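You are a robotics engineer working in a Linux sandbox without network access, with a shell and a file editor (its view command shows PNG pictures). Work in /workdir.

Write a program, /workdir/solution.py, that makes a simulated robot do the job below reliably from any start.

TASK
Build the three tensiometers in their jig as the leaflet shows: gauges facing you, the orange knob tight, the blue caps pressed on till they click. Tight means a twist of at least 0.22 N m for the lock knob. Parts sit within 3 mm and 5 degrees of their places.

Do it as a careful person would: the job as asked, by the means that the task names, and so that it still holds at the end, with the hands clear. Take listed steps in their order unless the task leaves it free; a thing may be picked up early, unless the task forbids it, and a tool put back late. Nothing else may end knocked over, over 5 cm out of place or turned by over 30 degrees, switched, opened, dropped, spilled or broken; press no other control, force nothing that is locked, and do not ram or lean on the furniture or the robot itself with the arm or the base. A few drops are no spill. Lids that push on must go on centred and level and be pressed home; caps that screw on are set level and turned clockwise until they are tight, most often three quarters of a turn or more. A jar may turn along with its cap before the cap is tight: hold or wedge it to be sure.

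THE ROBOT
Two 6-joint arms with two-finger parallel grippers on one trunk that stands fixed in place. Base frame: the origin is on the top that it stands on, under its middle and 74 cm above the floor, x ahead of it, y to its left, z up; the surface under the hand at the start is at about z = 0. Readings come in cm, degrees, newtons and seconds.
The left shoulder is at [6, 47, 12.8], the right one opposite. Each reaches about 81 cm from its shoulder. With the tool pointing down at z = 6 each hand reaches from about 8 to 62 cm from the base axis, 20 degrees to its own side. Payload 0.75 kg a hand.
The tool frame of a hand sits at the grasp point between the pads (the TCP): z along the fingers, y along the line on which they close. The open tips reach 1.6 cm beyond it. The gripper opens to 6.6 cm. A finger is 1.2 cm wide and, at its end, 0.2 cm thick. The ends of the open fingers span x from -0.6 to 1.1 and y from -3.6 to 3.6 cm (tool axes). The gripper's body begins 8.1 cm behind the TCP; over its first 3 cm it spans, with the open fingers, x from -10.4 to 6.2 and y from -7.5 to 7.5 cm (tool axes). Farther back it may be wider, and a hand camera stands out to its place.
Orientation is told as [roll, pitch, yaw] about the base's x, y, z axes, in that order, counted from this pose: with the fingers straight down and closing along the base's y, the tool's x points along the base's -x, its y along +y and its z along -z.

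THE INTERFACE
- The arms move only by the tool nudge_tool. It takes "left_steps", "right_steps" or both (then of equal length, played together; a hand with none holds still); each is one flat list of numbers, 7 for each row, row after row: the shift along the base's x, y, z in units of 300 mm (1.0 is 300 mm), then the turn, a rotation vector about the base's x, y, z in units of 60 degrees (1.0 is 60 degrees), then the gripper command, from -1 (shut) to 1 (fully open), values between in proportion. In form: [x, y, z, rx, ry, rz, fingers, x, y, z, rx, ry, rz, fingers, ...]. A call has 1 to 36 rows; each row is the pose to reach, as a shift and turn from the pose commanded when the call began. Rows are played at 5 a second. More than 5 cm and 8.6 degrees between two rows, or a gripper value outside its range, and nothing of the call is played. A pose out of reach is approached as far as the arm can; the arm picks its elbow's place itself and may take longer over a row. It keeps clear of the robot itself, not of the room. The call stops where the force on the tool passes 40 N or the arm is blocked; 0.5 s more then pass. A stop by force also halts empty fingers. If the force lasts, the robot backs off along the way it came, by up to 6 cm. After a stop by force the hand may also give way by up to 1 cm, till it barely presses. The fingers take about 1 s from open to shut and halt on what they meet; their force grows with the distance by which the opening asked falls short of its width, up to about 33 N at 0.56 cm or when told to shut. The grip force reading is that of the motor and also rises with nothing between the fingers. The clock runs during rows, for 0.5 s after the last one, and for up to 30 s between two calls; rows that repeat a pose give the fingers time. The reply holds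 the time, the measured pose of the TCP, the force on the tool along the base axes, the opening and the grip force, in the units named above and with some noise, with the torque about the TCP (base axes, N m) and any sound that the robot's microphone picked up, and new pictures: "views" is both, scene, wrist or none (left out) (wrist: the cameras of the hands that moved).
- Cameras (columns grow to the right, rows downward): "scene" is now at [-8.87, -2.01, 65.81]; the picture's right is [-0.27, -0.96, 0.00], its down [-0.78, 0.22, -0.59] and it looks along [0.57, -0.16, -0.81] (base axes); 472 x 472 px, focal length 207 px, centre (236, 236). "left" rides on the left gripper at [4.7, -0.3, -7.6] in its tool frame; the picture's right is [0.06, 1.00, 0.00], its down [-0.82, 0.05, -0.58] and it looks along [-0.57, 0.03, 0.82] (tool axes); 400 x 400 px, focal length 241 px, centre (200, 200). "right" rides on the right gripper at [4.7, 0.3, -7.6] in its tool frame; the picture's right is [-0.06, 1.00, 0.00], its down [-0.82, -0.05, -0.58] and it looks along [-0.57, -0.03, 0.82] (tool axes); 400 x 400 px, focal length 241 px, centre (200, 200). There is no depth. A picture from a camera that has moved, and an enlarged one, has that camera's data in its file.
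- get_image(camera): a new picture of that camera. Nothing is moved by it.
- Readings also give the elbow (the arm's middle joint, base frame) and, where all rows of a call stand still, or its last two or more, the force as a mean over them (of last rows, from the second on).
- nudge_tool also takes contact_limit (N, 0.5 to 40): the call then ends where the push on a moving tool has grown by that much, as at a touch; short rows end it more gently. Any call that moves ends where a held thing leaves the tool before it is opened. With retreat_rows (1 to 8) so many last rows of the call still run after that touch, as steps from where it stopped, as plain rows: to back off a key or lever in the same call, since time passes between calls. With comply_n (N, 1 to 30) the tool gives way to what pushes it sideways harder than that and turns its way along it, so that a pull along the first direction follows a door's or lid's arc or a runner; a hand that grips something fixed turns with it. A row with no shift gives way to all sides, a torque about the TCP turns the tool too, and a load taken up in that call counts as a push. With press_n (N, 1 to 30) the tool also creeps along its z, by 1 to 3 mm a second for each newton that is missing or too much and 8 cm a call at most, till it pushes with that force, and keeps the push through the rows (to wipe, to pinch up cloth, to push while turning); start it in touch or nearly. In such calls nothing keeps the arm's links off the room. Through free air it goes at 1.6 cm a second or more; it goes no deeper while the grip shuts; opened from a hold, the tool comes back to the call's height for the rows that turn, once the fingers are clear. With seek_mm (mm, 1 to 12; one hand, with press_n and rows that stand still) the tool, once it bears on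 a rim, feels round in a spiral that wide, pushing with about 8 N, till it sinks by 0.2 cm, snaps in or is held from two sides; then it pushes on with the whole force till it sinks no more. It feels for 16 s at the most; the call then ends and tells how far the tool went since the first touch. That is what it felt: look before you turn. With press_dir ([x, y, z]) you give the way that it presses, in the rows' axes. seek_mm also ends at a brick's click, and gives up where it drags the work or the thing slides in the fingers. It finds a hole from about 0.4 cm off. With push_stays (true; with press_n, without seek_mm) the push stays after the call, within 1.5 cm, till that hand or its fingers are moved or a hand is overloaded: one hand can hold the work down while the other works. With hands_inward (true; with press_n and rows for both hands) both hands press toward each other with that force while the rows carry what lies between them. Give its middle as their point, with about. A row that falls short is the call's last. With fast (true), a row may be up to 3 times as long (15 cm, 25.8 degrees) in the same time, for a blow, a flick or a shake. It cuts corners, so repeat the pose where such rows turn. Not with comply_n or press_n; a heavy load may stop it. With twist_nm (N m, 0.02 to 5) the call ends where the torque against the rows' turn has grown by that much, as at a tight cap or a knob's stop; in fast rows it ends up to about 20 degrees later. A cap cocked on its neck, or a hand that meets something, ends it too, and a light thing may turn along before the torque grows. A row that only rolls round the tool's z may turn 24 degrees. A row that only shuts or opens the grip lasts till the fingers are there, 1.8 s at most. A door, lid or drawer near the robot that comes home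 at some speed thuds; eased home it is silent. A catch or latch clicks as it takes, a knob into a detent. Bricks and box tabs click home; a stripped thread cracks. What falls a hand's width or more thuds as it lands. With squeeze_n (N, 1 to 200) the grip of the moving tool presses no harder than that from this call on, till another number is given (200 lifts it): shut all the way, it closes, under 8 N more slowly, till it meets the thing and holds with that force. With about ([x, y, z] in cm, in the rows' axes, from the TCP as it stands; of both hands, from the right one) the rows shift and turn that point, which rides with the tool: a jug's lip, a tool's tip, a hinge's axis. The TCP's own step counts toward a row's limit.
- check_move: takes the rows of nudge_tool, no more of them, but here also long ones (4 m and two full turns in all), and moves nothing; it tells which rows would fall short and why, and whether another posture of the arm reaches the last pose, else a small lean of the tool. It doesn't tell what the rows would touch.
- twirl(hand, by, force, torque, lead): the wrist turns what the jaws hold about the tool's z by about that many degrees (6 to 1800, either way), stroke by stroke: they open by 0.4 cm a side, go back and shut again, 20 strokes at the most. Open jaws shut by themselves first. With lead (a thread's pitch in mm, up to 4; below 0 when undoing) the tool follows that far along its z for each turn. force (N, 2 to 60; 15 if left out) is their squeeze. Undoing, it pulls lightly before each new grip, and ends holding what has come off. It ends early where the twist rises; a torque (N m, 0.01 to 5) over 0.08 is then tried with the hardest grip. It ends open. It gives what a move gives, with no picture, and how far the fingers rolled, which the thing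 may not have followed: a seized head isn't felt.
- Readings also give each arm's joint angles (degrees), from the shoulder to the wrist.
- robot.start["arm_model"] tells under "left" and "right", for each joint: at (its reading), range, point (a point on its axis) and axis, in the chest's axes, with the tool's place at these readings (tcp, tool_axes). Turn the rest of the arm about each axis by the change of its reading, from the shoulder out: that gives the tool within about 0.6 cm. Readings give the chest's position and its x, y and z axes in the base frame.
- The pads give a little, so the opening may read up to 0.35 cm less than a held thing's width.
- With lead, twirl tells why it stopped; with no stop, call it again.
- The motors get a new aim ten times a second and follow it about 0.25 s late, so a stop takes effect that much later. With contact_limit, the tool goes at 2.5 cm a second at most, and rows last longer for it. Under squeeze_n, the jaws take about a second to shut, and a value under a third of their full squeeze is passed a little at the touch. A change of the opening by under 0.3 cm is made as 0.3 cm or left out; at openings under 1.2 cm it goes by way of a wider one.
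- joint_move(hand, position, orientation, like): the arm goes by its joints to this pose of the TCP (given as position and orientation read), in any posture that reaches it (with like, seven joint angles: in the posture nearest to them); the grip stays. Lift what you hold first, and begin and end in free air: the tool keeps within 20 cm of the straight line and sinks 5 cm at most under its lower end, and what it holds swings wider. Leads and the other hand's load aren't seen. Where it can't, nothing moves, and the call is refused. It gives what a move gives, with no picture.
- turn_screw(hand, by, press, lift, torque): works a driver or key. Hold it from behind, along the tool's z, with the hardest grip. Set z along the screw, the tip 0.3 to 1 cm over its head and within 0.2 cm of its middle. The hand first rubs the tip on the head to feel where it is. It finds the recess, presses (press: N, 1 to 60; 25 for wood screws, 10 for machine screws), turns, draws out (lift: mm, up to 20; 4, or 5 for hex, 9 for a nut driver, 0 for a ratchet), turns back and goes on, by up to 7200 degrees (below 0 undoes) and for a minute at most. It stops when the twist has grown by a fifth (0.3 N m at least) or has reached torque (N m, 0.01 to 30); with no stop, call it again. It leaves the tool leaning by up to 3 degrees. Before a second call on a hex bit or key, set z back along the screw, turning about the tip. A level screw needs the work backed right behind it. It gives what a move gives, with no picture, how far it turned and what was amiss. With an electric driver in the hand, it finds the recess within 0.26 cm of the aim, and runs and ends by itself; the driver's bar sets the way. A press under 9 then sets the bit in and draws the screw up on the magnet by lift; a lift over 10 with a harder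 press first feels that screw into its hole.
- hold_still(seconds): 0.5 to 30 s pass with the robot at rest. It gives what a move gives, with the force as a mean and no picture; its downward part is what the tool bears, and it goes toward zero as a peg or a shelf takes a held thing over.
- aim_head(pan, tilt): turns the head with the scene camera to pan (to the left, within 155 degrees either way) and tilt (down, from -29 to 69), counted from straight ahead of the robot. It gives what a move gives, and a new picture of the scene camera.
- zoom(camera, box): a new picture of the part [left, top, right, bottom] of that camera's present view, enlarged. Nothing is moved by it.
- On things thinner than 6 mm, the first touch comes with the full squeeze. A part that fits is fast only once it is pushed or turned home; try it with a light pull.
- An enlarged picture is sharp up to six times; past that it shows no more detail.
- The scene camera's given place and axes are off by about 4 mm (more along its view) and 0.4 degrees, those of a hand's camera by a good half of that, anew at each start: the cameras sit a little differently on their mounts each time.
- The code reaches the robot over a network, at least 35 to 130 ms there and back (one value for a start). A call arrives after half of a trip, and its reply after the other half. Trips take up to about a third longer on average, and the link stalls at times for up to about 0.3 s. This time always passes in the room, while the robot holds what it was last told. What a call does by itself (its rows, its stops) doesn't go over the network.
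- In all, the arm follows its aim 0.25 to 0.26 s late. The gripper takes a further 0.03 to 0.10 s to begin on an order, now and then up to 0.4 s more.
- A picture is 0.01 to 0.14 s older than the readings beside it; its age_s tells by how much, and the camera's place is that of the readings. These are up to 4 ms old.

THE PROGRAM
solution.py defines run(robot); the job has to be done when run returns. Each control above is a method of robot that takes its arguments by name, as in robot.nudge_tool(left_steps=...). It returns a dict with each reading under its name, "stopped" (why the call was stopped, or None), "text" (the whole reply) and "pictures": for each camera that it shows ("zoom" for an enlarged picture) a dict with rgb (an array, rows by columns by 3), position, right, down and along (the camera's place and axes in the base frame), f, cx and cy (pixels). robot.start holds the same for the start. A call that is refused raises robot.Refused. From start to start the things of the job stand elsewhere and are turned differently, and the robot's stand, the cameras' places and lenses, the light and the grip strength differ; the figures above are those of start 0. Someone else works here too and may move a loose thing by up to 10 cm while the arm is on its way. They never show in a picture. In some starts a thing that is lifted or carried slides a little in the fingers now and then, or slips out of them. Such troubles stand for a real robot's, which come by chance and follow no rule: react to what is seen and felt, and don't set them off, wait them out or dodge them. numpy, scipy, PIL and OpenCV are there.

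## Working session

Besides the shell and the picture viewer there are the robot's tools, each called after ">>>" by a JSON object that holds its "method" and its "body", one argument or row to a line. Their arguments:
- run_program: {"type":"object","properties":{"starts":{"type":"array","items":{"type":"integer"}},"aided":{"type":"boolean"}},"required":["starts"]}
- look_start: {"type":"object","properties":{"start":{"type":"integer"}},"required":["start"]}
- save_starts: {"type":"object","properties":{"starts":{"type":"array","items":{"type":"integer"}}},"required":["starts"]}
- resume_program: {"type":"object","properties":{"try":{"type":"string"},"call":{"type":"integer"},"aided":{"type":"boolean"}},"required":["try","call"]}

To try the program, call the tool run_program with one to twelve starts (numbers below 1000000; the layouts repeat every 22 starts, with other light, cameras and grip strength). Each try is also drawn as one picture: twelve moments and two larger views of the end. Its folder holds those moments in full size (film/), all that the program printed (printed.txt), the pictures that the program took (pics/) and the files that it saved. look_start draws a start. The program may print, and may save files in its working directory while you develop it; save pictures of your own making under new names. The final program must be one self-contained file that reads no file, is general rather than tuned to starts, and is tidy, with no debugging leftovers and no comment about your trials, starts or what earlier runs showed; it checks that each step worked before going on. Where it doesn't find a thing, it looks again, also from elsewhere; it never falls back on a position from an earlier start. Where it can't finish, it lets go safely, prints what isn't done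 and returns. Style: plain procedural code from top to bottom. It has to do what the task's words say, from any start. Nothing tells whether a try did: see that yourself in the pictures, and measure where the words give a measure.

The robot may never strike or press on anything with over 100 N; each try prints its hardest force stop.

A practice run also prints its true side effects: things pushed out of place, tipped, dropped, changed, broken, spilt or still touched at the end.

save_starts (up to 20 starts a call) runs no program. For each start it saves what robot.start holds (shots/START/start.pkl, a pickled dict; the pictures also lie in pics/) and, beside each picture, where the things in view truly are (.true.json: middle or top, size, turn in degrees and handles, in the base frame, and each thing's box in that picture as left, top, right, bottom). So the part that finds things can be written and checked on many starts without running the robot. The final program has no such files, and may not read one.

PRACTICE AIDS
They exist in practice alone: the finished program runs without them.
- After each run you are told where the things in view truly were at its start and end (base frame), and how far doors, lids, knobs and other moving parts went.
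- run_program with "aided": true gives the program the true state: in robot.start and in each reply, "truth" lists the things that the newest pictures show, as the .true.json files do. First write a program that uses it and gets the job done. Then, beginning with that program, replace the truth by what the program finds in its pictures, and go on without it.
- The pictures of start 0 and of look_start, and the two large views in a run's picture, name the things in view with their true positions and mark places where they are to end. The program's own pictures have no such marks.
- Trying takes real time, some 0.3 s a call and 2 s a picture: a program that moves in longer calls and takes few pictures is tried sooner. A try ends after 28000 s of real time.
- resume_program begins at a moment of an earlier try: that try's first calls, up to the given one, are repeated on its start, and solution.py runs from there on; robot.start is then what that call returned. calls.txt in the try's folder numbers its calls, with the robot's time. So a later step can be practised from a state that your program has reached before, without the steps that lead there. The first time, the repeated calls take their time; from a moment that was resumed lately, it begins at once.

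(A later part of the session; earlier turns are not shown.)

```bash
cd /workdir && n=$(grep -n "CHECKPOINT head 0" runs/044_start37/log.txt | head -1 | cut -d: -f1); tail -n +$n runs/044_start37/log.txt | grep -v "text: *$\|  move\|every row" | cut -c1-190 | head -120
```

```text
460 CHECKPOINT head 0 460
460 PLAN head 0 right at [ 42.52 -29.36   1.59] tilt 0 (head 9 lean 15 z 5.9) (head -0 lean 15 z 16.9) spin 0 w 3.00
461 fingers right 4.80 4.79 0.00
462 travel right True t 894.40 q [ 29.  17.  99. -10.  51.  24.] miss [ 0.07 -0.22 -0.02]
463 look right gauge board + 0.94,0.83 d0.16 | head 0 + 0.70,0.88 d0.23 | head 1 + 0.75,0.87 d0.11 
465 look right gauge board + 0.96,0.84 d0.03 | head 0 + 0.77,0.88 d0.06 
467 fingers right 0 2.88 23.90
467 TAKE ['head 0'] True
468 STOPPED stopped in row 8 (right hand): the held thing left the tool; the commanded pose is now the measured one
468   text: stopped in row 8 (right hand): the held thing left the tool; the commanded pose is now the measured one
468 LIFT ['head 0'] False
469 fingers right 0 0.00 18.90
469 LAY_DOWN ['head 0'] None
470 travel right True t 905.90 q [  2. -18.  96.  -4.  95.   2.] miss [-0.26  0.01 -0.23]
473 SIGHT scene camera head 0 252 0.94 [ 43.3 -29.5   0.6] t24 y24; 0.83 [ 42.8 -28.9   3.9] t80 y-30; 0.83 [ 38.2 -28.5   5. ] t101 y16;
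473 SIGHT scene camera head 0 252 1.07 [ 44.1 -29.8   1.6] t40 y-91; 1.04 [ 38.6 -27.4   4.8] t101 y-35; 0.84 [ 42.6 -29.1   3.9] t75 y-43;
474 fingers right 6.60 6.55 0.00
475 travel right True t 928.20 q [29. 22. 83. -4. 77.  2.] miss [-0.02 -0.08 -0.18]
475 TAKE_VANTAGE ['right'] True
476 SIGHT right camera head 0 253 0.60 [ 36.4 -24.9  13. ] t85 y-178; 0.37 [ 36.4 -24.9  12.9] t85 y96;
476 ADOPT head 0 True [ 36.45 -24.92  12.95] tilt 85 yaw -178 fit 0.87 col 1.00
476 FIND_AGAIN ['head 0'] True
476 LOCATE ['head 0'] True
476 PLAN head 0 right at [ 36.45 -24.92  12.95] tilt 85 (head 144 lean 70 z 13.2) (head -15 lean 15 z 16.9) spin 0 w 3.00
477 fingers right 4.80 4.76 0.10
479 travel right True t 950.20 q [ 72.  -4. 129. -90.  61. -43.] miss [0.17 0.18 0.32]
480 look right head 0 NO 0.12,0.58 d0.72 
480 TAKE ['head 0'] False
481 travel right True t 958.10 q [  1. -18.  95.  -4.  95.   2.] miss [-0.03 -0.01 -0.05]
484 LOCATE ['head 0'] True
484 PLAN head 0 right at [ 36.31 -25.14  12.99] tilt 87 (head -160 lean 72 z 13.1) (head 0 lean 15 z 16.9) spin 0 w 3.00
485 fingers right 4.80 4.76 0.20
487 travel right True t 970.80 q [ 72.  -5. 131. -92.  61. -61.] miss [0.14 0.17 0.01]
488 look right head 0 NO 0.20,0.56 d1.42 
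488 TAKE ['head 0'] False
490 travel right True t 979.80 q [  1. -18.  95.  -4.  95.   1.] miss [-0.12 -0.26 -0.08]
493 SIGHT scene camera head 0 252 0.82 [ 42.8 -28.9   3.9] t80 y-28; 0.81 [ 42.8 -29.4   3.5] t71 y-47; 0.80 [ 38.9 -29.2   3.9] t96 y8;
493 SIGHT scene camera head 0 252 1.08 [ 39.2 -27.7   4.1] t98 y-28; 1.05 [ 43.4 -29.5   0.6] t25 y24; 0.99 [ 42.6 -29.4   1.4] t25 y-4;
494 fingers right 6.60 6.55 0.20
495 travel right True t 1001.20 q [29. 21. 87. -4. 75.  2.] miss [ 0.12  0.01 -0.18]
495 TAKE_VANTAGE ['right'] True
496 SIGHT right camera head 0 253 0.34 [ 32.6 -22.5  13.5] t90 y178;
496 ADOPT head 0 True [ 32.51 -22.57  13.47] tilt 90 yaw 179 fit 0.87 col 1.00
496 FIND_AGAIN ['head 0'] True
496 LOCATE ['head 0'] True
496 PLAN head 0 right at [ 41.92 -36.36   1.61] tilt 0 (head -13 lean 15 z 6.0) (head 0 lean 15 z 16.9) spin 0 w 3.00
497 fingers right 4.80 4.76 0.00
498 travel right True t 1020.30 q [ 22.  13. 105. -15.  51.  42.] miss [-0.01 -0.12  0.1 ]
499 look right gauge board + 0.85,0.83 d0.15 | head 0 + 0.82,0.87 d0.14 | head 2 + 0.81,0.87 d0.05 
501 look right gauge board + 0.87,0.89 d0.05 | head 0 + 0.79,0.93 d0.02 
504 fingers right 0 2.88 24.00
504 TAKE ['head 0'] True
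505 LIFT ['head 0'] True
506 look scene jig + 0.76,0.98 d0.03 | red shaft + 0.94,0.82 d0.06 
507 travel right True t 1033.70 q [ 67.  34.  52. -18.  89.  67.] miss [-0.33 -0.2  -0.23]
508 look right jig + 0.71,0.96 d0.27 | red shaft ? | head 0 + 0.70,0.87 d0.16 
509 look scene jig + 0.74,0.97 d0.01 | red shaft + 0.92,0.88 d0.01 | head 0 + 0.73,1.00 d0.06 
512 look right jig + 0.83,1.00 d0.05 | red shaft ? | head 0 + 0.59,0.93 d0.02 
520 LINE_UP ['head 0'] True
525 LOWER ['head 0'] -0.02
526 fingers right 4.80 4.79 0.10
527 INSERT ['head 0'] True
528 look right jig + 0.77,0.94 d0.10 | head 0 + 0.85,0.93 d0.09 
529 look scene jig + 0.74,0.96 d0.01 | head 0 + 0.87,0.96 d0.04 
529 CHECK ['right', 'head 0'] True
529 FIT head 0 True [-0.03  0.03 -0.03 -0.19 -3.24  0.52] t 1055.50
529 STRAIGHTEN ['head 0'] True
529 CHECKPOINT head 1 529
529 PLAN head 1 right at [ 41.25 -43.29   1.63] tilt 0 (head 2 lean 15 z 6.0) (head -0 lean 15 z 18.9) spin 0 w 3.00
530 fingers right 4.80 4.79 0.00
531 travel right True t 1067.30 q [  8.   8. 111.  -6.  47.   8.] miss [ 0.21 -0.2  -0.09]
532 look right gauge board + 0.96,0.90 d0.10 | head 1 + 0.76,0.89 d0.21 
534 look right gauge board + 0.96,0.91 d0.09 | head 1 + 0.79,0.95 d0.06 
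537 fingers right 0 2.88 23.60
537 TAKE ['head 1'] True
538 LIFT ['head 1'] True
539 look scene jig + 0.76,0.99 d0.01 | yellow shaft + 0.95,0.86 d0.05 
540 travel right True t 1080.90 q [ 62.  20.  68. -17.  86.  63.] miss [-0.18 -0.02  0.45]
541 look right jig + 0.77,0.93 d0.12 | yellow shaft ? | head 1 + 0.71,0.90 d0.16 
542 look scene jig + 0.77,0.99 d0.01 | yellow shaft + 0.92,0.87 d0.01 | head 1 + 0.72,0.80 d0.09 
544 look right jig + 0.73,1.00 d0.05 | yellow shaft ? | head 1 + 0.59,0.93 d0.04 
548 LINE_UP ['head 1'] True
554 LOWER ['head 1'] -0.02
555 fingers right 4.80 4.79 0.20
556 INSERT ['head 1'] True
557 look right jig + 0.64,1.00 d0.02 | head 1 + 0.81,0.93 d0.11 
558 look scene jig + 0.77,0.98 d0.01 | head 1 + 0.83,0.98 d0.05 
558 CHECK ['right', 'head 1'] True
558 FIT head 1 True [-0.03 -0.02 -0.   -0.16 -3.63 -0.15] t 1099.60
558 STRAIGHTEN ['head 1'] True
558 CHECKPOINT head 2 558
558 PLAN head 2 none
559 travel right True t 1106.80 q [  2. -18.  95.  -4.  95.   2.] miss [-0.14  0.19  0.07]
562 LOCATE ['head 2'] True
562 PLAN head 2 none
565 TURNS_UP_AT ['head 2'] False
565 FIND_AGAIN ['head 2'] False
565 TURNS_UP_AT ['head 2'] False
565 SIGHT scene camera head 2 300 0.36 [ 2.6 -3.2  3.3] t92 y-14;
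565 SIGHT scene camera head 2 552 0.35 [ 0.8 -3.1 12.6] t90 y-6;
566 fingers right 6.60 6.58 0.10
567 travel right True t 1148.10 q [ 74.  11. 116.  57.  40. -94.] miss [-0.02  0.14 -0.08]
567 TAKE_VANTAGE ['right'] True
569 fingers right 6.60 6.58 0.00
570 travel right True t 1163.00 q [ 71.  12.  94.  43.  68. -87.] miss [ 0.15 -0.06 -0.04]
570 TAKE_VANTAGE ['right'] True
571 FIND_AGAIN ['head 2'] False
572 fingers right 6.60 6.58 0.00
573 travel right True t 1181.30 q [42. 27. 64. -4. 90.  3.] miss [ 0.06 -0.1   0.52]
573 TAKE_VANTAGE ['right'] True
574 SIGHT right camera head 2 252 1.57 [ 40.2 -25.6   2.9] t108 y1;
575 fingers right 6.60 6.58 0.00
576 travel right True t 1191.80 q [38. 16. 80. -4. 87.  2.] miss [-0.18  0.26 -0.2 ]
576 TAKE_VANTAGE ['right'] True
577 FIND_AGAIN ['head 2'] False
578 fingers right 6.60 6.58 0.00
579 travel right True t 1206.60 q [ 74. -19. 119.  -4.  67.   3.] miss [ 0.11  0.02 -0.17]
579 TAKE_VANTAGE ['right'] True
580 FIND_AGAIN ['head 2'] False
581 fingers right 6.60 6.58 0.00
```

```bash
cd /workdir && ls runs | tail -30 && wc -l src/*.py core.py && cat tmp/summ.sh && cat lg.sh
```

```text
042_start81
042_start82
042_start83
042_start84
042_start85
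042_start87
043_start77
043_start80
043_start85
043_start88
043_start89
043_start90
043_start91
043_start92
043_start93
043_start94
043_start95
043_start96
044_start14
044_start16
044_start17
044_start19
044_start20
044_start28
044_start32
044_start33
044_start34
044_start35
044_start37
044_start40
   182 src/a_base.py
    65 src/b_things.py
   205 src/c_model.py
   225 src/d_see.py
   189 src/e_find.py
   239 src/f_move.py
   207 src/g_plan.py
   518 src/h_job.py
  1830 core.py
  3660 total
#!/bin/bash
for d in /workdir/runs/$1_start*; do f=$d/log.txt; echo "== $(basename $d) lower: $(grep -c LOWER $f) lineupF: $(grep -c 'LINE_UP.*False' $f) takeF: $(grep -c 'TAKE .*False' $f) checkF: $(grep -c 'CHECK .*False' $f) travelF: $(grep -c 'travel.*False' $f) lay: $(grep -c LAY_DOWN $f) locate: $(grep -c LOCATE $f) none: $(grep -c 'PLAN.*none' $f) stops: $(grep -c 'STOPPED.*left the tool' $f) snaps: $(grep -c -i 'snap\|click' $f) bar: $(grep 'FIT bar' $f | tr -d '[' | awk '{print $5}')"; grep LOWER $f | awk '{h=$NF; if (h>0.3 && $0 !~ /knob/) printf "   %s;",$0}' | sed 's/LOWER//g' | cut -c1-300; done | grep -v '^$'
#!/bin/bash
# lg.sh run from to [width]
awk -v a=$2 -v b=$3 '$1>=a && $1<=b' /workdir/runs/$1/log.txt | cut -c1-${4:-190}
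```

```bash
cd /workdir && cat src/e_find.py
```

```text
# ---------------------------------------------------------------- finding things

UPRIGHT = np.eye(4)
ON_PEG = spread(0.04, 0.01, 0.6, 0)
TUMBLED = spread(0.3, 0.3, 6, 6)
LOST = shift(z=-200)


def is_known(name):
    return pose(name)[2, 3] > -50


def learn_mat(view):
    """Notes the mat's colour as this camera shows it."""
    points = np.mgrid[8:46:1.5, -66:40:1.5, 0:1].reshape(3, -1).T
    points = points[in_sight(view, points)]
    pixels = project(view, apply(inv(pose(view['camera'])), points))
    belief['mat'][view['camera']] = np.median(sample(colour_features(view), pixels), 0)


def rays_through(view, rows, columns):
    return np.c_[(np.c_[columns, rows] - view['centre']) / view['f'], np.ones(len(rows))] @ pose(view['camera'])[:3, :3].T


def with_changes(view, first):
    """A copy of a view that notes where it differs, by more than a shadow, from an earlier one."""
    change = cv2.GaussianBlur(colour_features(view) - colour_features(first), (0, 0), 1.5)
    return dict(view, changed=(change[..., 0] > 0.25) | (norm(change[..., 1:]) > 0.2))


def unexplained(view, colour):
    """A copy of a view in which a colour counts only where no known thing accounts for it.
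    In a view of changes it counts only where they are, and what stands still accounts for none."""
    mask = colour_mask(view, colour) & view.get('changed', True)
    eye = pose(view['camera'])[:3, 3]
    far = eye + 200 * rays_through(view, rows, columns)
    for name in (*SEATS, *HANDS) if 'changed' in view else world:
        if world[name]['shape'] and is_known(name):
            covered = hides(world[name]['shape'], apply(inv(pose(name)), eye), apply(inv(pose(name)), far), 0.3)
            mask[rows[covered], columns[covered]] = False
    mask = cv2.morphologyEx(mask.astype(np.uint8), cv2.MORPH_OPEN, np.ones((3, 3)))
    return dict(view, maps={(colour, 0.0): mask, (colour, 0.5): cv2.dilate(mask, np.ones((3, 3)))})


def patches(view, mask, height):
    """The middles and areas of the patches of a mask, taken to lie at this height over the table."""
    count, labels = cv2.connectedComponents(cv2.dilate(mask, np.ones((3, 3))))
    eye, rays = pose(view['camera'])[:3, 3], rays_through(view, rows, columns)
    depths = (eye[2] - height) / (-rays[:, 2]).clip(0.05)
    points, areas = eye + rays * depths[:, None], (depths / view['f']) ** 2 / (-rays[:, 2]).clip(0.05)
    near = (np.abs(points[:, 0] - 25) < 33) & (np.abs(points[:, 1] + 12) < 66)
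    members = [near & (labels[rows, columns] == label) for label in range(1, count)]
    return [(np.average(points[member], 0, areas[member]), areas[member].sum()) for member in members if member.any()]


def is_round(name):
    return all('radius' in solid and np.allclose(solid['base'], np.eye(4)) for solid in world[name]['shape'])


def resting(name, rest, level):
    """A thing's pose when it lies in this way at this level."""
    return shift(z=level - apply(rest, skin(world[name]['shape'], 0.7))[:, 2].min()) @ rest


def turned_about(name, rest, eye, spot):
    """A thing that lies in this way, turned every way round, with its coloured part in line with an eye and a spot."""
    yaws = range(-60, 91, 30) if name in ('jig', 'bar') else range(0, 360, 30)
    if is_round(name) and abs(rest[2, 2]) > 0.99:
        yaws = [0]
    middle = apply(rest, skin(coloured(name, 0), 0.7).mean(0))
    spot = eye + (spot - eye) * (middle[2] - eye[2]) / (spot[2] - eye[2])
    return [frame(Z * yaw * DEG, spot) @ shift(*-middle) @ rest for yaw in yaws]


def guesses(view, name, rests):
    """Poses in which a thing might lie under the patches of its colour."""
    body = skin(coloured(name, 0), 0.7)
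    mask, sizes = colour_mask(view, coloured(name, 0)[0]['colour']), np.sort(np.ptp(body, axis=0))
    return [T for rest in rests for spot, area in patches(view, mask, apply(rest, body.mean(0))[2])
            if 0.2 * sizes[0] * sizes[1] + 0.1 * sizes[1] * sizes[2] < area < 3 * sizes[1] * sizes[2]
            for T in turned_about(name, rest, pose(view['camera'])[:3, 3], spot)]


def sightings(view, name, poses, tilt_deg):
    """Fits a thing to a view from each of these poses; gives those that hold and are borne by something, with a score."""
    whole, things, found = skin(world[name]['shape'], 1.0), obstacles(HANDS[0], riders(name) + ['leaflet', *HANDS]), []
    doubt = spread(0.4 + 0.06 * np.ptp(whole, axis=0).max(), 0.1 + tilt_deg / 18, tilt_deg, 12)
    eye = pose(view['camera'])[:3, 3]
    for T in poses:
        if clearance(apply(T, whole), things) > 1:
            continue
        world[name].update(parent=None, local=T)
        axes = adjoint(inv(T) @ shift(*apply(T, whole.mean(0))))
        fitted = match(view, name, T, axes @ np.diag(doubt ** 2) @ axes.T)
        if fitted and agrees(fitted, 0.55 if view['camera'] == 'scene camera' else 0.68 if name in SEATS else 0.35):
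            T = world[name]['local'] = moved(T, fitted['step'])
            length = fitted['count'] * norm(T[:3, 3] - eye) / view['f']
            score = fitted['fit'] ** 2 * fitted['colour'] * group_fit(view, name) * np.sqrt(length)
            sunk = max(0, -apply(T, whole)[:, 2].min())
            T = shift(*(eye - T[:3, 3]) * sunk / (eye[2] - T[2, 3])) @ T
            if abs(clearance(apply(T, whole), things)) < 0.8:
                found.append((score / (1 + (sunk / 1.5) ** 4), T, view))
    world[name]['local'] = LOST
    return found


def best_of(found):
    return max(found, key=lambda sighting: sighting[0])[1:]


def flat(T):
    return frame(Z * yaw_of(T), T[:3, 3] * (1, 1, 0))


def adopt(name, T, view):
    """Enters a thing in the model where a view shows it; one that is about upright on the table stands flat."""
    if tilt_of(T) < 25 * DEG and T[2, 3] < 0.5:
        put(name, None, flat(T), np.zeros(6))
    else:
        put(name, None, T, TUMBLED)
    loosen_on_table(name, 4, 15)
    return track(view, name, np.diag(spread(0.2, 0.2, 1, 1) ** 2)) or forget(name)


def search_for(name, views, rests, tilt_deg):
    views = [unexplained(view, coloured(name, 0)[0]['colour']) for view in views]
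    return [found for view in views for found in sightings(view, name, guesses(view, name, rests), tilt_deg)]


def find(name, views):
    """Searches the views for a thing that stands flat on the table, and enters it in the model."""
    found = search_for(name, views, [UPRIGHT], 0.6)
    if not found:
        return False
    T, view = best_of(found)
    return adopt(name, flat(T), view)


def forget(name):
    put(name, None, LOST, np.zeros(6))


def lose(name):
    """Takes in that a thing is no longer where it was thought to be."""
    node = world[name]
    node['last seen'] = pose(name)[:3, 3]
    if node['parent'] not in HANDS:
        node['home'] = node['parent'], node['local']
    forget(name)


def group_fit(view, name):
    """The share of the edges of a thing and its riders that the picture bears out."""
    pixels, normals, _ = edge_geometry(view, pose(name), *visible_edges(view, name, pose(name), group=True))
    return np.mean(nearest_edges(view, pixels, normals, 2)[1]) if len(pixels) else 0


def loosen_on_table(name, across, turn_deg):
    """Takes in that a thing may have slid and turned on the table."""
    loosen(name, spread(across, 0.01, 0.05, turn_deg), shift(*pose(name)[:3, 3]))


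def list_things():
    """Enters all things in the model, as yet unfound; the parts ride on their boards."""
    shapes = {'jig': JIG, 'shaft board': SHAFT_BOARD, 'gauge board': GAUGE_BOARD, 'bar': BAR, 'knob': KNOB}
    for name, shape in shapes.items():
        put(name, None, LOST, np.zeros(6), shape)
    for index, colour in enumerate(('green', 'red', 'yellow')):
        put(f'tip {index}', 'shaft board', shift(-4.2, 6.2 * (1 - index), BOARD_TOP), spread(0.08, 0.03, 2, 0), TIP)
        put(f'{colour} shaft', 'shaft board', shift(4.2, 6.2 * (1 - index), BOARD_TOP), ON_PEG, shaft_shape(colour))
        put(f'head {index}', 'gauge board', shift(1.2, 7 * (1 - index), BOARD_TOP), ON_PEG + spread(0, 0, 0, 12), HEAD)
        put(f'cap {index}', None, LOST, np.zeros(6), CAP)


def mark_leaflet(view):
    """Enters the leaflet's stand as an obstacle that leans back from where its white foot begins."""
    points = np.mgrid[36:75:0.5, -90:50:1.0, 0:1].reshape(3, -1).T
    points = points[in_sight(view, points)]
    white = cv2.morphologyEx(colour_mask(view, 'paper').astype(np.uint8), cv2.MORPH_OPEN, np.ones((5, 5)))
    points = points[sample(white, project(view, apply(inv(pose(view['camera'])), points))) > 0]
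    if len(points) > 100:
        foot = np.percentile(points[:, 0], 0.5)
        left = np.percentile(points[points[:, 0] < foot + 6, 1], 99) + 2
        corners = [(x, y, z) for y in (0, -48) for x, z in ((0, 0), (20, 0), (9, 28), (14, 28))]
        put('leaflet', None, shift(foot, left), np.zeros(6), [hull(corners)])
```

```bash
cd /workdir && cat src/h_job.py
```

```text
# ---------------------------------------------------------------- looking

FIXTURES = ('jig', 'shaft board', 'gauge board')


def parts():
    return [name for name in FIXTURES + tuple(SEATS) if is_known(name)]


def extent(name, margin=0.0):
    """Points that enclose a thing, with a margin."""
    points = skin(world[name]['shape'], 3)
    return apply(pose(name), block(points.min(0) - margin, points.max(0) + margin)['corners'])


def around(point, size):
    return block(np.subtract(point, size), np.add(point, size))['corners']


def notice_slide(view, hand, name):
    """Moves a held part in the model if the view shows that it has slid down in the fingers."""
    options = [(0, pose(name))]
    for slide in (0, 0.6, 1.2, 1.8):
        T = shift(z=-slide) @ pose(name)
        axes = adjoint(inv(T) @ pose(hand) @ shift(*PAD))
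        found = match(view, name, T, axes @ np.diag([0.25, 0.08, 0.25, DEG, 5 * DEG, DEG]) ** 2 @ axes.T)
        if found and agrees(found, 0.3):
            options.append((found['fit'] * min(1, found['colour'] + 0.3) - 0.05 * (slide > 0), moved(T, found['step'])))
    _, T = max(options, key=lambda option: option[0])
    if norm(difference(T, pose(name))[:3]) > 0.45:
        world[name]['local'] = inv(pose(hand)) @ T
        loosen_in_hand(hand, name, 0.25, 4)


def look(camera, names, points=None, least=LEAST_FIT):
    """Takes a picture and tracks these things in it."""
    view = snap(camera, box_round(camera, points))
    if camera in HANDS and load_of(camera):
        notice_slide(view, camera, load_of(camera))
    return {name: track(view, name, least=least) for name in names}


def survey():
    """Parks the arms and takes enlarged pictures of the whole mat from the head."""
    for hand in HANDS:
        park(hand)
    return [snap('scene', box) for box in link['boxes']]


def nearest_hand(point):
    return min(HANDS, key=lambda hand: norm(point - arms[hand]['shoulder']))


def take_vantage(hand, target, distance, heading_deg):
    """Brings a hand's camera to look at a point, about this far off and about from this side.
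    The elbow stays over the table, for a wall may stand at its left end."""
    set_fingers(hand, 6.6)
    things, points = obstacles(hand), hand_points(6.6)
    toward = target - arms[hand]['shoulder']
    options = []
    for turn, lean, farther in np.mgrid[-90:91:15, 0:46:15, 0:13:4].reshape(3, -1).T:
        R = pointing(np.arctan2(toward[1], toward[0]) + (heading_deg + turn) * DEG, lean * DEG)
        T = shift(*target - apply(R @ arms[hand]['mount'], np.array([0, -0.3, 0.95]) * (distance + farther))) @ R
        if chain(hand, joints_to_read(hand, T))[2][1, 3] < arms['left']['shoulder'][1] + 4:
            options.append((strain(hand, T) + abs(turn) / 30 + abs(lean - 15) / 40 + farther / 4, T))
    for cost, T in sorted(options, key=lambda option: option[0])[:60]:
        sight = np.linspace((T @ arms[hand]['mount'])[:3, 3], target, 12)[:8]
        if cost < 20 and clearance(apply(T, points), things + guards()) > 2.9 and clearance(sight, things) > 1:
            return travel(hand, T)
    return False


def search_by_hand(name):
    """Pictures of the table from the hands' cameras, one after the other, beginning where a thing was last seen."""
    last = world[name].get('last seen', np.zeros(3))
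    for target in sorted(np.mgrid[16:45:26, -60:31:22, 0:1].reshape(3, -1).T, key=lambda spot: norm(spot - last)):
        hand = nearest_hand(target)
        park(other(hand))
        if take_vantage(hand, target, 28, 0):
            yield snap(hand)


def close_view(name):
    """A picture of a part from the nearer hand; None if that can't get there."""
    spot = extent(name).mean(0)
    hand = nearest_hand(spot)
    park(other(hand))
    if take_vantage(hand, spot, 30 if name == 'bar' else 19, 0):
        return snap(hand, box_round(hand, extent(name, 11 if name == 'knob' else 3)))


def find_again(name, views):
    """Finds a thing that has gone from its place. A part may have tumbled, and is looked at from near."""
    if name not in SEATS:
        return find(name, views)
    ways = kind_of(name)['rests'] + kind_of(name)['falls']
    rests = [resting(name, way, level) for way in ways for level in (0, BOARD_TOP, POST_TOP + BAR_THICKNESS)]
    eye, middle = pose(views[0]['camera'])[:3, 3], skin(coloured(name, 0), 0.7).mean(0)
    found = search_for(name, views, rests, 10)
    for _ in range(3):
        if not found:
            break
        T = best_of(found)[0]
        put(name, None, T, TUMBLED)
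        view = close_view(name)
        poses = [T] + [guess for rest in rests for guess in turned_about(name, rest, eye, apply(T, middle))]
        nearer = sightings(view, name, poses, 10) if view else forget(name)
        if nearer and adopt(name, *best_of(nearer)):
            return True
        found = [one for one in found if norm(apply(one[1], middle) - apply(T, middle)) > 3]
    return False


def turns_up_at(name, places, views):
    """Whether a part shows in one of these places, each a parent and a pose in it."""
    for parent, local in places:
        put(name, parent, local, spread(0.15, 0.4, 4, 10 * (not is_round(name))))
        if track(max(views, key=lambda view: len(visible_edges(view, name, pose(name))[0])), name, least=0.6):
            view = close_view(name)
            if not view or track(view, name, least=0.6):
                return True
    forget(name)
    return False


def recover(name, views, changes):
    """Looks for a lost thing on its way into its seat, wherever the table has changed, and where it last stood."""
    if name in SEATS and 'last seen' in world[name] and norm((world[name]['last seen'] - seat_of(name)[:3, 3])[:2]) < 3:
        heights = np.linspace(0, kind_of(name)['entry'], 2 + int(kind_of(name)['entry']))
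        turns_up_at(name, [('jig', inv(pose('jig')) @ seat_of(name) @ shift(z=height)) for height in heights], views)
    if is_known(name) or find_again(name, changes):
        return True
    return 'home' in world[name] and turns_up_at(name, [world[name]['home']], views)


def locate(name):
    """Looks over the table again, and finds anew a part and whatever loose thing is no longer where it was."""
    views = survey()
    things = [thing for thing in FIXTURES[1:] + tuple(SEATS) if thing == name or world[thing]['parent'] is None]
    for thing in filter(is_known, things):
        seen = [track(view, thing) for view in views]
        if False in seen and True not in seen:
            lose(thing)
    changes = [with_changes(view, first) for view, first in zip(views, link['first survey'])]
    for thing in things:
        if not is_known(thing):
            recover(thing, views, changes)
    return is_known(name) or find_again(name, views) or any(find_again(name, [view]) for view in search_by_hand(name))


def get_bearings():
    """Finds every thing and learns how the arms and the cameras truly sit. False if there is no jig to be seen."""
    picture = note(link['robot'].aim_head(pan=-20, tilt=57))['pictures']['scene']
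    put('scene camera', None, camera_reading(picture), spread(0.3, 0.55, 0.4, 0.4))
    link['boxes'] = [box_round('scene', block((3, y - 21, 0), (47, y + 21, 8))['corners']) for y in (17, -17, -50)]
    views = link['first survey'] = survey()
    whole = snap('scene')
    learn_mat(whole)
    list_things()
    for name in FIXTURES + ('bar', 'knob', 'cap 0', 'cap 1', 'cap 2'):
        find(name, views)
    for view in views:
        for name in parts():
            track(view, name)
    mark_leaflet(whole)
    for hand in HANDS:
        for opening in (6.6, 2.0):
            set_fingers(hand, opening)
            view = snap(hand)
            track(view, hand)
        learn_mat(view)
    for name in FIXTURES:
        if not is_known(name) and not any(find(name, [view]) for view in search_by_hand(name)):
            return False
    for hand in HANDS[::-1]:
        park(other(hand))
        for heading in (-60, 0, 60):
            if take_vantage(hand, apply(pose('jig'), (0, 0, 4)), 26, heading):
                look(hand, parts())
    return True


# ---------------------------------------------------------------- taking and setting a part

def root_of(name):
    return name if world[name]['parent'] is None else root_of(world[name]['parent'])


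def holds(hand, width):
    return abs(arms[hand]['opening'] - width + 0.15) < 0.4


def loosen_in_hand(hand, name, slide, swivel_deg):
    """Takes in that a part may have slid along the pads and swivelled between them."""
    loosen(name, np.array([slide, 0.02, slide, 0.3 * DEG, swivel_deg * DEG, 0.3 * DEG]), pose(hand) @ shift(*PAD))


def take(plan):
    """Looks at a part from above and from near, and grips it. False if it is not in the hand then."""
    hand, name, root = plan['hand'], plan['name'], root_of(plan['name'])
    link['worker'] = hand
    park(other(hand))
    set_fingers(hand, opening_for(plan['width']))
    if not travel(hand, above(pose(name) @ plan['take'], hover_height(name, pose(name) @ plan['take']))):
        return False
    if root != 'jig':
        loosen_on_table(root, 0.3, 2)
    # The bar's long edges fit even where it has been pushed along its length, so it has to fit well or be searched for.
    least = 0.8 if name == 'bar' and 'last seen' not in world[name] else LEAST_FIT
    seen = look(hand, riders(root), extent(root, 2), least)
    if not seen[name] or not move(hand, above(pose(name) @ plan['take'], 1.5), 1.2):
        return False
    if not look(hand, [root] + [name] * (name != root), extent(name, 2))[name]:
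        return False
    if not settle(hand, pose(name) @ plan['take'], PAD, 0.1):
        return False
    set_fingers(hand, 0)
    if not holds(hand, plan['width']):
        set_fingers(hand, opening_for(plan['width']))
        return False
    world[name]['home'] = world[name]['parent'], world[name]['local']
    put(name, hand, inv(plan['hold']), np.zeros(6))
    loosen(name, spread(0.14, 0.12, 2.5, 2.5), pose(hand) @ shift(*PAD))
    return True


def lift(plan, height):
    """Raises a held part. False if it has left the fingers."""
    move(plan['hand'], above(pose(plan['hand']), height), 0.5, push=0)
    return holds(plan['hand'], plan['width'])


def lead_of(name, height):
    """The point of a part that has to be right at this height over its seat, and where it has to be.
    On the bar it is the hole for the next shaft or stud."""
    if name == 'bar':
        pins = [(y, apply(pose(colour + ' shaft'), Z * SHAFT_LENGTH[colour])) for colour, y in reversed(STATIONS.items())]
        for y, top in pins + [(y, apply(pose('jig'), (0, y, top))) for y, top in STUDS]:
            if top[2] < seat_of(name)[2, 3] + height + 0.7:
                return Y * y, top
    return np.zeros(3), seat_of(name)[:3, 3]


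def tool_for(plan, height):
    """The tool's pose that holds a part at this height over its seat."""
    goal = seat_of(plan['name']) @ frame(Z * plan['spin'], Z * height)
    point, target = lead_of(plan['name'], height)
    aside = (target - apply(goal, point))[:2].clip(-0.5, 0.5) + plan['aside']
    return shift(*aside) @ goal @ inv(world[plan['name']]['local'])


def bases_of(name):
    """The parts in the jig that a part goes on or over."""
    return [rider for rider in riders('jig')[1:] if rider == SEATS[name][0] or name == 'bar' and 'shaft' in rider]


def loosen_bases(name):
    """Takes in that what a part goes on may have shifted in its play, though not in height."""
    for base in bases_of(name):
        put(base, 'jig', shift(z=-height_of(base)) @ world[base]['local'], spread(0.1, 0.01, 1, 1.5))


def line_up(plan, entry):
    """Looks at a held part and at its seat, and brings it just over the height at which it enters."""
    hand, name = plan['hand'], plan['name']
    names = ['jig'] + bases_of(name) + [name]
    loosen_in_hand(hand, name, 0.2, 4)
    both = np.vstack([extent(name, 1), around(apply(seat_of(name), Z * entry), 2.5)])
    seen = [look(hand, names, both)[name], look('scene', names, np.vstack([both, around(seat_of(name)[:3, 3], 5)]))[name]]
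    if not any(seen) or not settle(hand, tool_for(plan, entry + 0.9), world[name]['local'][:3, 3], 0.3):
        return False
    loosen_in_hand(hand, name, 0.05, 1)
    look(hand, names, None if name == 'bar' else around(apply(seat_of(name), Z * (entry + 1.2)), 2.8))
    return settle(hand, tool_for(plan, entry + 0.3), apply(world[name]['local'], lead_of(name, entry + 0.3)[0]), 0.06)


def lower(plan):
    """Lowers a held part step by step, pushing harder where it is held up. Gives the height at which it stays."""
    hand, name, kind = plan['hand'], plan['name'], kind_of(plan['name'])
    push, floor = 0, -0.15 if 'cap' in name else 0.06
    for _ in range(45):
        height = height_of(name)
        step = 0.35 if kind['entry'] - height < 0.5 or name == 'bar' else 0.6
        most = kind['push'] if height < 0.5 else min(kind['push'], 8)
        if not move(hand, tool_for(plan, max(height - step, floor - 0.2)), 0.15, push) or not holds(hand, plan['width']):
            break
        if height_of(name) < floor or 'cap' in name and link['snapped']:
            break
        if height_of(name) < height - 0.12:
            push = max(0, push - 2) if push < 10 else push
        elif push >= most:
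            break
        else:
            push = min(most, push + 2.5 + push / 3)
    height = height_of(name)
    follow(hand, [arms[hand]['joints']] * 3, push=0)
    return height


def even_out(hand, name):
    """Sets a seated shaft upright over its socket. Pushes the bar to the back of its play with one finger,
    for the gauges' weight will lean the shafts to the front."""
    if 'shaft' in name:
        miss = apply(pose('jig'), Y * STATIONS[name.split()[0]]) - pose(name)[:3, 3]
        if norm(miss[:2]) > 0.1:
            move(hand, shift(*miss[:2].clip(-0.3, 0.3)) @ pose(hand), push=0)
    if name == 'bar':
        attach(name, 'jig')
        middle = pose(hand)
        set_fingers(hand, 5.0)
        for goal in (shift(0.95) @ middle, middle):
            move(hand, goal, 0.2, push=0)
        for colour, y in STATIONS.items():
            put(colour + ' shaft', 'jig', shift(0, y, PLATE_TOP + 5), spread(0.08, 0.04, 0.7, 0))


def let_go(plan, parent):
    """Opens the fingers and rises clear of a part."""
    hand, name = plan['hand'], plan['name']
    attach(name, parent)
    loosen(name, spread(0.1, 0.3, 2, 2))
    set_fingers(hand, opening_for(plan['width']))
    move(hand, above(pose(hand), min(4.0, hover_height(name, pose(hand)))), 1.0)


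def check(hand, name):
    """Looks at a part that was let go, from the hand and from the head. True if it shows in its seat."""
    seen = [look(hand, ['jig', name], extent(name, 2))[name], look('scene', ['jig', name], extent(name, 5))[name]]
    return any(seen) and is_seated(name)


FEELERS = np.vstack([np.zeros((3, 3)), circle(0.2, 0, 6), circle(0.35, 0, 8)])[:, :2]


def insert(plan):
    """Brings a held part to its seat and lets it go there; where it is held up, it is lined up again, then tried a
    little aside. False if it is lost or does not go in."""
    hand, name, kind = plan['hand'], plan['name'], kind_of(plan['name'])
    entry, plan['aside'] = kind['entry'], np.zeros(2)
    if bases_of(name):
        loosen_bases(name)
        look('scene', ['jig'] + bases_of(name), np.vstack([extent(base, 4) for base in bases_of(name)]))
    if not travel(hand, tool_for(plan, entry + 2.7)):
        return False
    for plan['aside'] in FEELERS:
        if not holds(hand, plan['width']):
            return False
        if not line_up(plan, entry):
            loosen_in_hand(hand, name, 0.4, 8)
            continue
        height = lower(plan)
        if height < kind['stands'] + 0.3 and holds(hand, plan['width']):
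            even_out(hand, name)
            let_go(plan, 'jig')
            return True
        entry = min(kind['entry'], height + 0.4) if name == 'bar' else entry
        lift(plan, entry + 1.2 - height)
        loosen_bases(name)
    return False


def lay_down(plan):
    """Frees the hand: lays its part on a free place of the table, or notes that the part has slipped out."""
    hand, name = plan['hand'], plan['name']
    set_fingers(hand, 0)
    if arms[hand]['opening'] < 0.5:
        return lose(name)
    parent, local = world[name]['home']
    places = [plan['place']] if 'place' in plan else free_places(hand, name, plan['hold'], plan['width'])
    for place in [good_place(name, places), *places[:3], pose(parent) @ local @ plan['take'] @ inv(plan['hold'])]:
        if place is not None and travel(hand, shift(z=3.5) @ place @ plan['hold']):
            loosen_in_hand(hand, name, 0.3, 6)
            look(hand, [name], extent(name, 1))
            move(hand, shift(z=0.1) @ place @ inv(world[name]['local']), 0.4, push=0)
            break
        set_fingers(hand, 0)
        if arms[hand]['opening'] < 0.5:
            return lose(name)
    else:
        move(hand, shift(z=-extent(name)[:, 2].min()) @ pose(hand), 0.4, push=0, contact_limit=10)
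    let_go(plan, None)
    look(hand, [name], extent(name, 3))


def turn_over(name):
    """Takes a fallen shaft to lie the other way round: its ends look alike, but only one goes on the tip."""
    put(name, None, pose(name) @ shift(z=SHAFT_LENGTH[name.split()[0]]) @ UPSIDE_DOWN, spread(0.2, 0.2, 2, 2))


def fit(name):
    """Takes a part to its seat, and begins anew where something goes wrong."""
    link['snapped'], misses = False, 0
    for attempt in range(8):
        if misses % 3 == 2 and is_known(name):
            lose(name)
        if (attempt or not is_known(name)) and not locate(name) and attempt > 1:
            break
        if is_seated(name):
            return True
        plan = plan_for(name, min(attempt, 3))
        misses = 0 if plan and take(plan) else misses + 1
        if misses:
            continue
        if lift(plan, kind_of(name)['lift'] + 0.5) and 'place' not in plan and insert(plan) and check(plan['hand'], name):
            return True
        if load_of(plan['hand']):
            lay_down(plan)
            if 'shaft' in name and 'place' not in plan and 'last seen' in world[name] and is_known(name):
                turn_over(name)
    return is_seated(name)


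# ---------------------------------------------------------------- the knob, the gauges and the caps

def tighten():
    """Turns the knob in quarter turns that keep the fingers off the green shaft, till two grips in a row
    meet the full twist."""
    def grip(heading_deg):
        return shift(z=height_of('knob') + 2.3) @ seat_of('knob') @ pointing(heading_deg * DEG, 0)

    _, hand, heading = min((sum(strain(hand, grip(heading - back)) for back in (0, 45, 90)), hand, heading)
                           for hand in HANDS for heading in (135, -45))
    park(other(hand))
    set_fingers(hand, 3.9)
    if not travel(hand, shift(z=2.5) @ grip(heading)):
        return False
    held_up = tight = False
    for stroke in range(36):
        if stroke % 4 == 0 or held_up:
            put('knob', 'jig', shift(0, -POST_Y, (inv(pose('jig')) @ pose('knob'))[2, 3]), spread(0.02, 0.12, 0.5, 5))
            look(hand, ['jig', 'bar', 'knob'], extent('knob', 2))
        if not settle(hand, grip(heading), Z, 0.1):
            break
        set_fingers(hand, 0)
        if not holds(hand, 2.9):
            break
        start = arms[hand]['joints']
        angles = np.arange(1, 31) * (1.5 if held_up else 3) * DEG
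        follow(hand, [start + np.eye(6)[5] * angle for angle in angles], push=2, twist_nm=0.32 if held_up else 0.3)
        twisted = 'torque' in (link['reply']['stopped'] or '')
        tight, held_up = held_up and twisted and height_of('knob') < 0.15, twisted
        set_fingers(hand, 3.9)
        if tight:
            break
    set_fingers(hand, 3.9)
    move(hand, shift(z=3) @ pose(hand), 1.0)
    loosen('knob', spread(0.02, 0.12, 0.5, 5))
    return check(hand, 'knob') and tight and height_of('knob') < 0.15


def turn_of(name):
    return yaw_of(inv(seat_of(name)) @ pose(name))


def straighten(name):
    """Turns a seated gauge till it faces the front."""
    for attempt in range(3):
        plan = abs(turn_of(name)) > 1.8 * DEG and plan_grip(name, attempt)
        if not plan:
            break
        hand = plan['hand']
        if take(plan):
            look(hand, [name], extent(name, 1))
            move(hand, pose(name) @ frame(-Z * turn_of(name)) @ inv(world[name]['local']), push=0)
            let_go(plan, 'jig')
        check(hand, name)
    return is_seated(name) and abs(turn_of(name)) < 4 * DEG


def press_home(name):
    """Presses a cap with the shut fingertips till it snaps, unless it has done so already."""
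    hand = link['worker']
    if link['snapped']:
        return True
    tips = shift(-0.35, 0, -1.7)
    options = [shift(*apply(pose(name), Z * 1.8)) @ pointing(heading * DEG, lean * DEG) @ tips
               for heading in range(0, 360, 30) for lean in (0, 10, 20)]
    goal = min(options, key=lambda T: strain(hand, shift(z=2) @ T) + 3 * tilt_of(T @ pointing(0, 0)))
    set_fingers(hand, 0.8)
    if travel(hand, shift(z=1.5) @ goal) and settle(hand, shift(z=0.4) @ goal, Z * 1.7, 0.1):
        for push in (0, 8, 15, 21, 26, 31):
            if link['snapped'] or not move(hand, shift(z=-0.3) @ goal, 0.15, push):
                break
        move(hand, shift(z=3) @ goal, 0.5, push=0)
    set_fingers(hand, 4.2)
    loosen(name, spread(0.1, 0.15, 2, 2))
    return check(hand, name) and link['snapped']


def finish(name):
    """Does what a part needs once it is in its seat."""
    return tighten() if name == 'knob' else straighten(name) if 'head' in name else 'cap' not in name or press_home(name)


def build():
    """Goes through the leaflet. Gives what is left undone."""
    names = list(SEATS)
    if not get_bearings():
        return names
    for index, name in enumerate(names):
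        if not any(fit(name) and finish(name) for _ in range(2)):
            return names[index:]
    for hand in HANDS:
        park(hand)
    for name in names[8:]:
        loosen(name, spread(0.05, 0.03, 1, 2))
    look('scene', ['jig'] + names[3:], extent('jig', 9))
    return [name for name in names[8:11] if not straighten(name)]


def run(robot):
    begin(robot)
    undone = build()
    for hand in HANDS:
        park(hand)
    print('Not done: ' + ', '.join(undone) if undone else 'The three tensiometers are built.')
```

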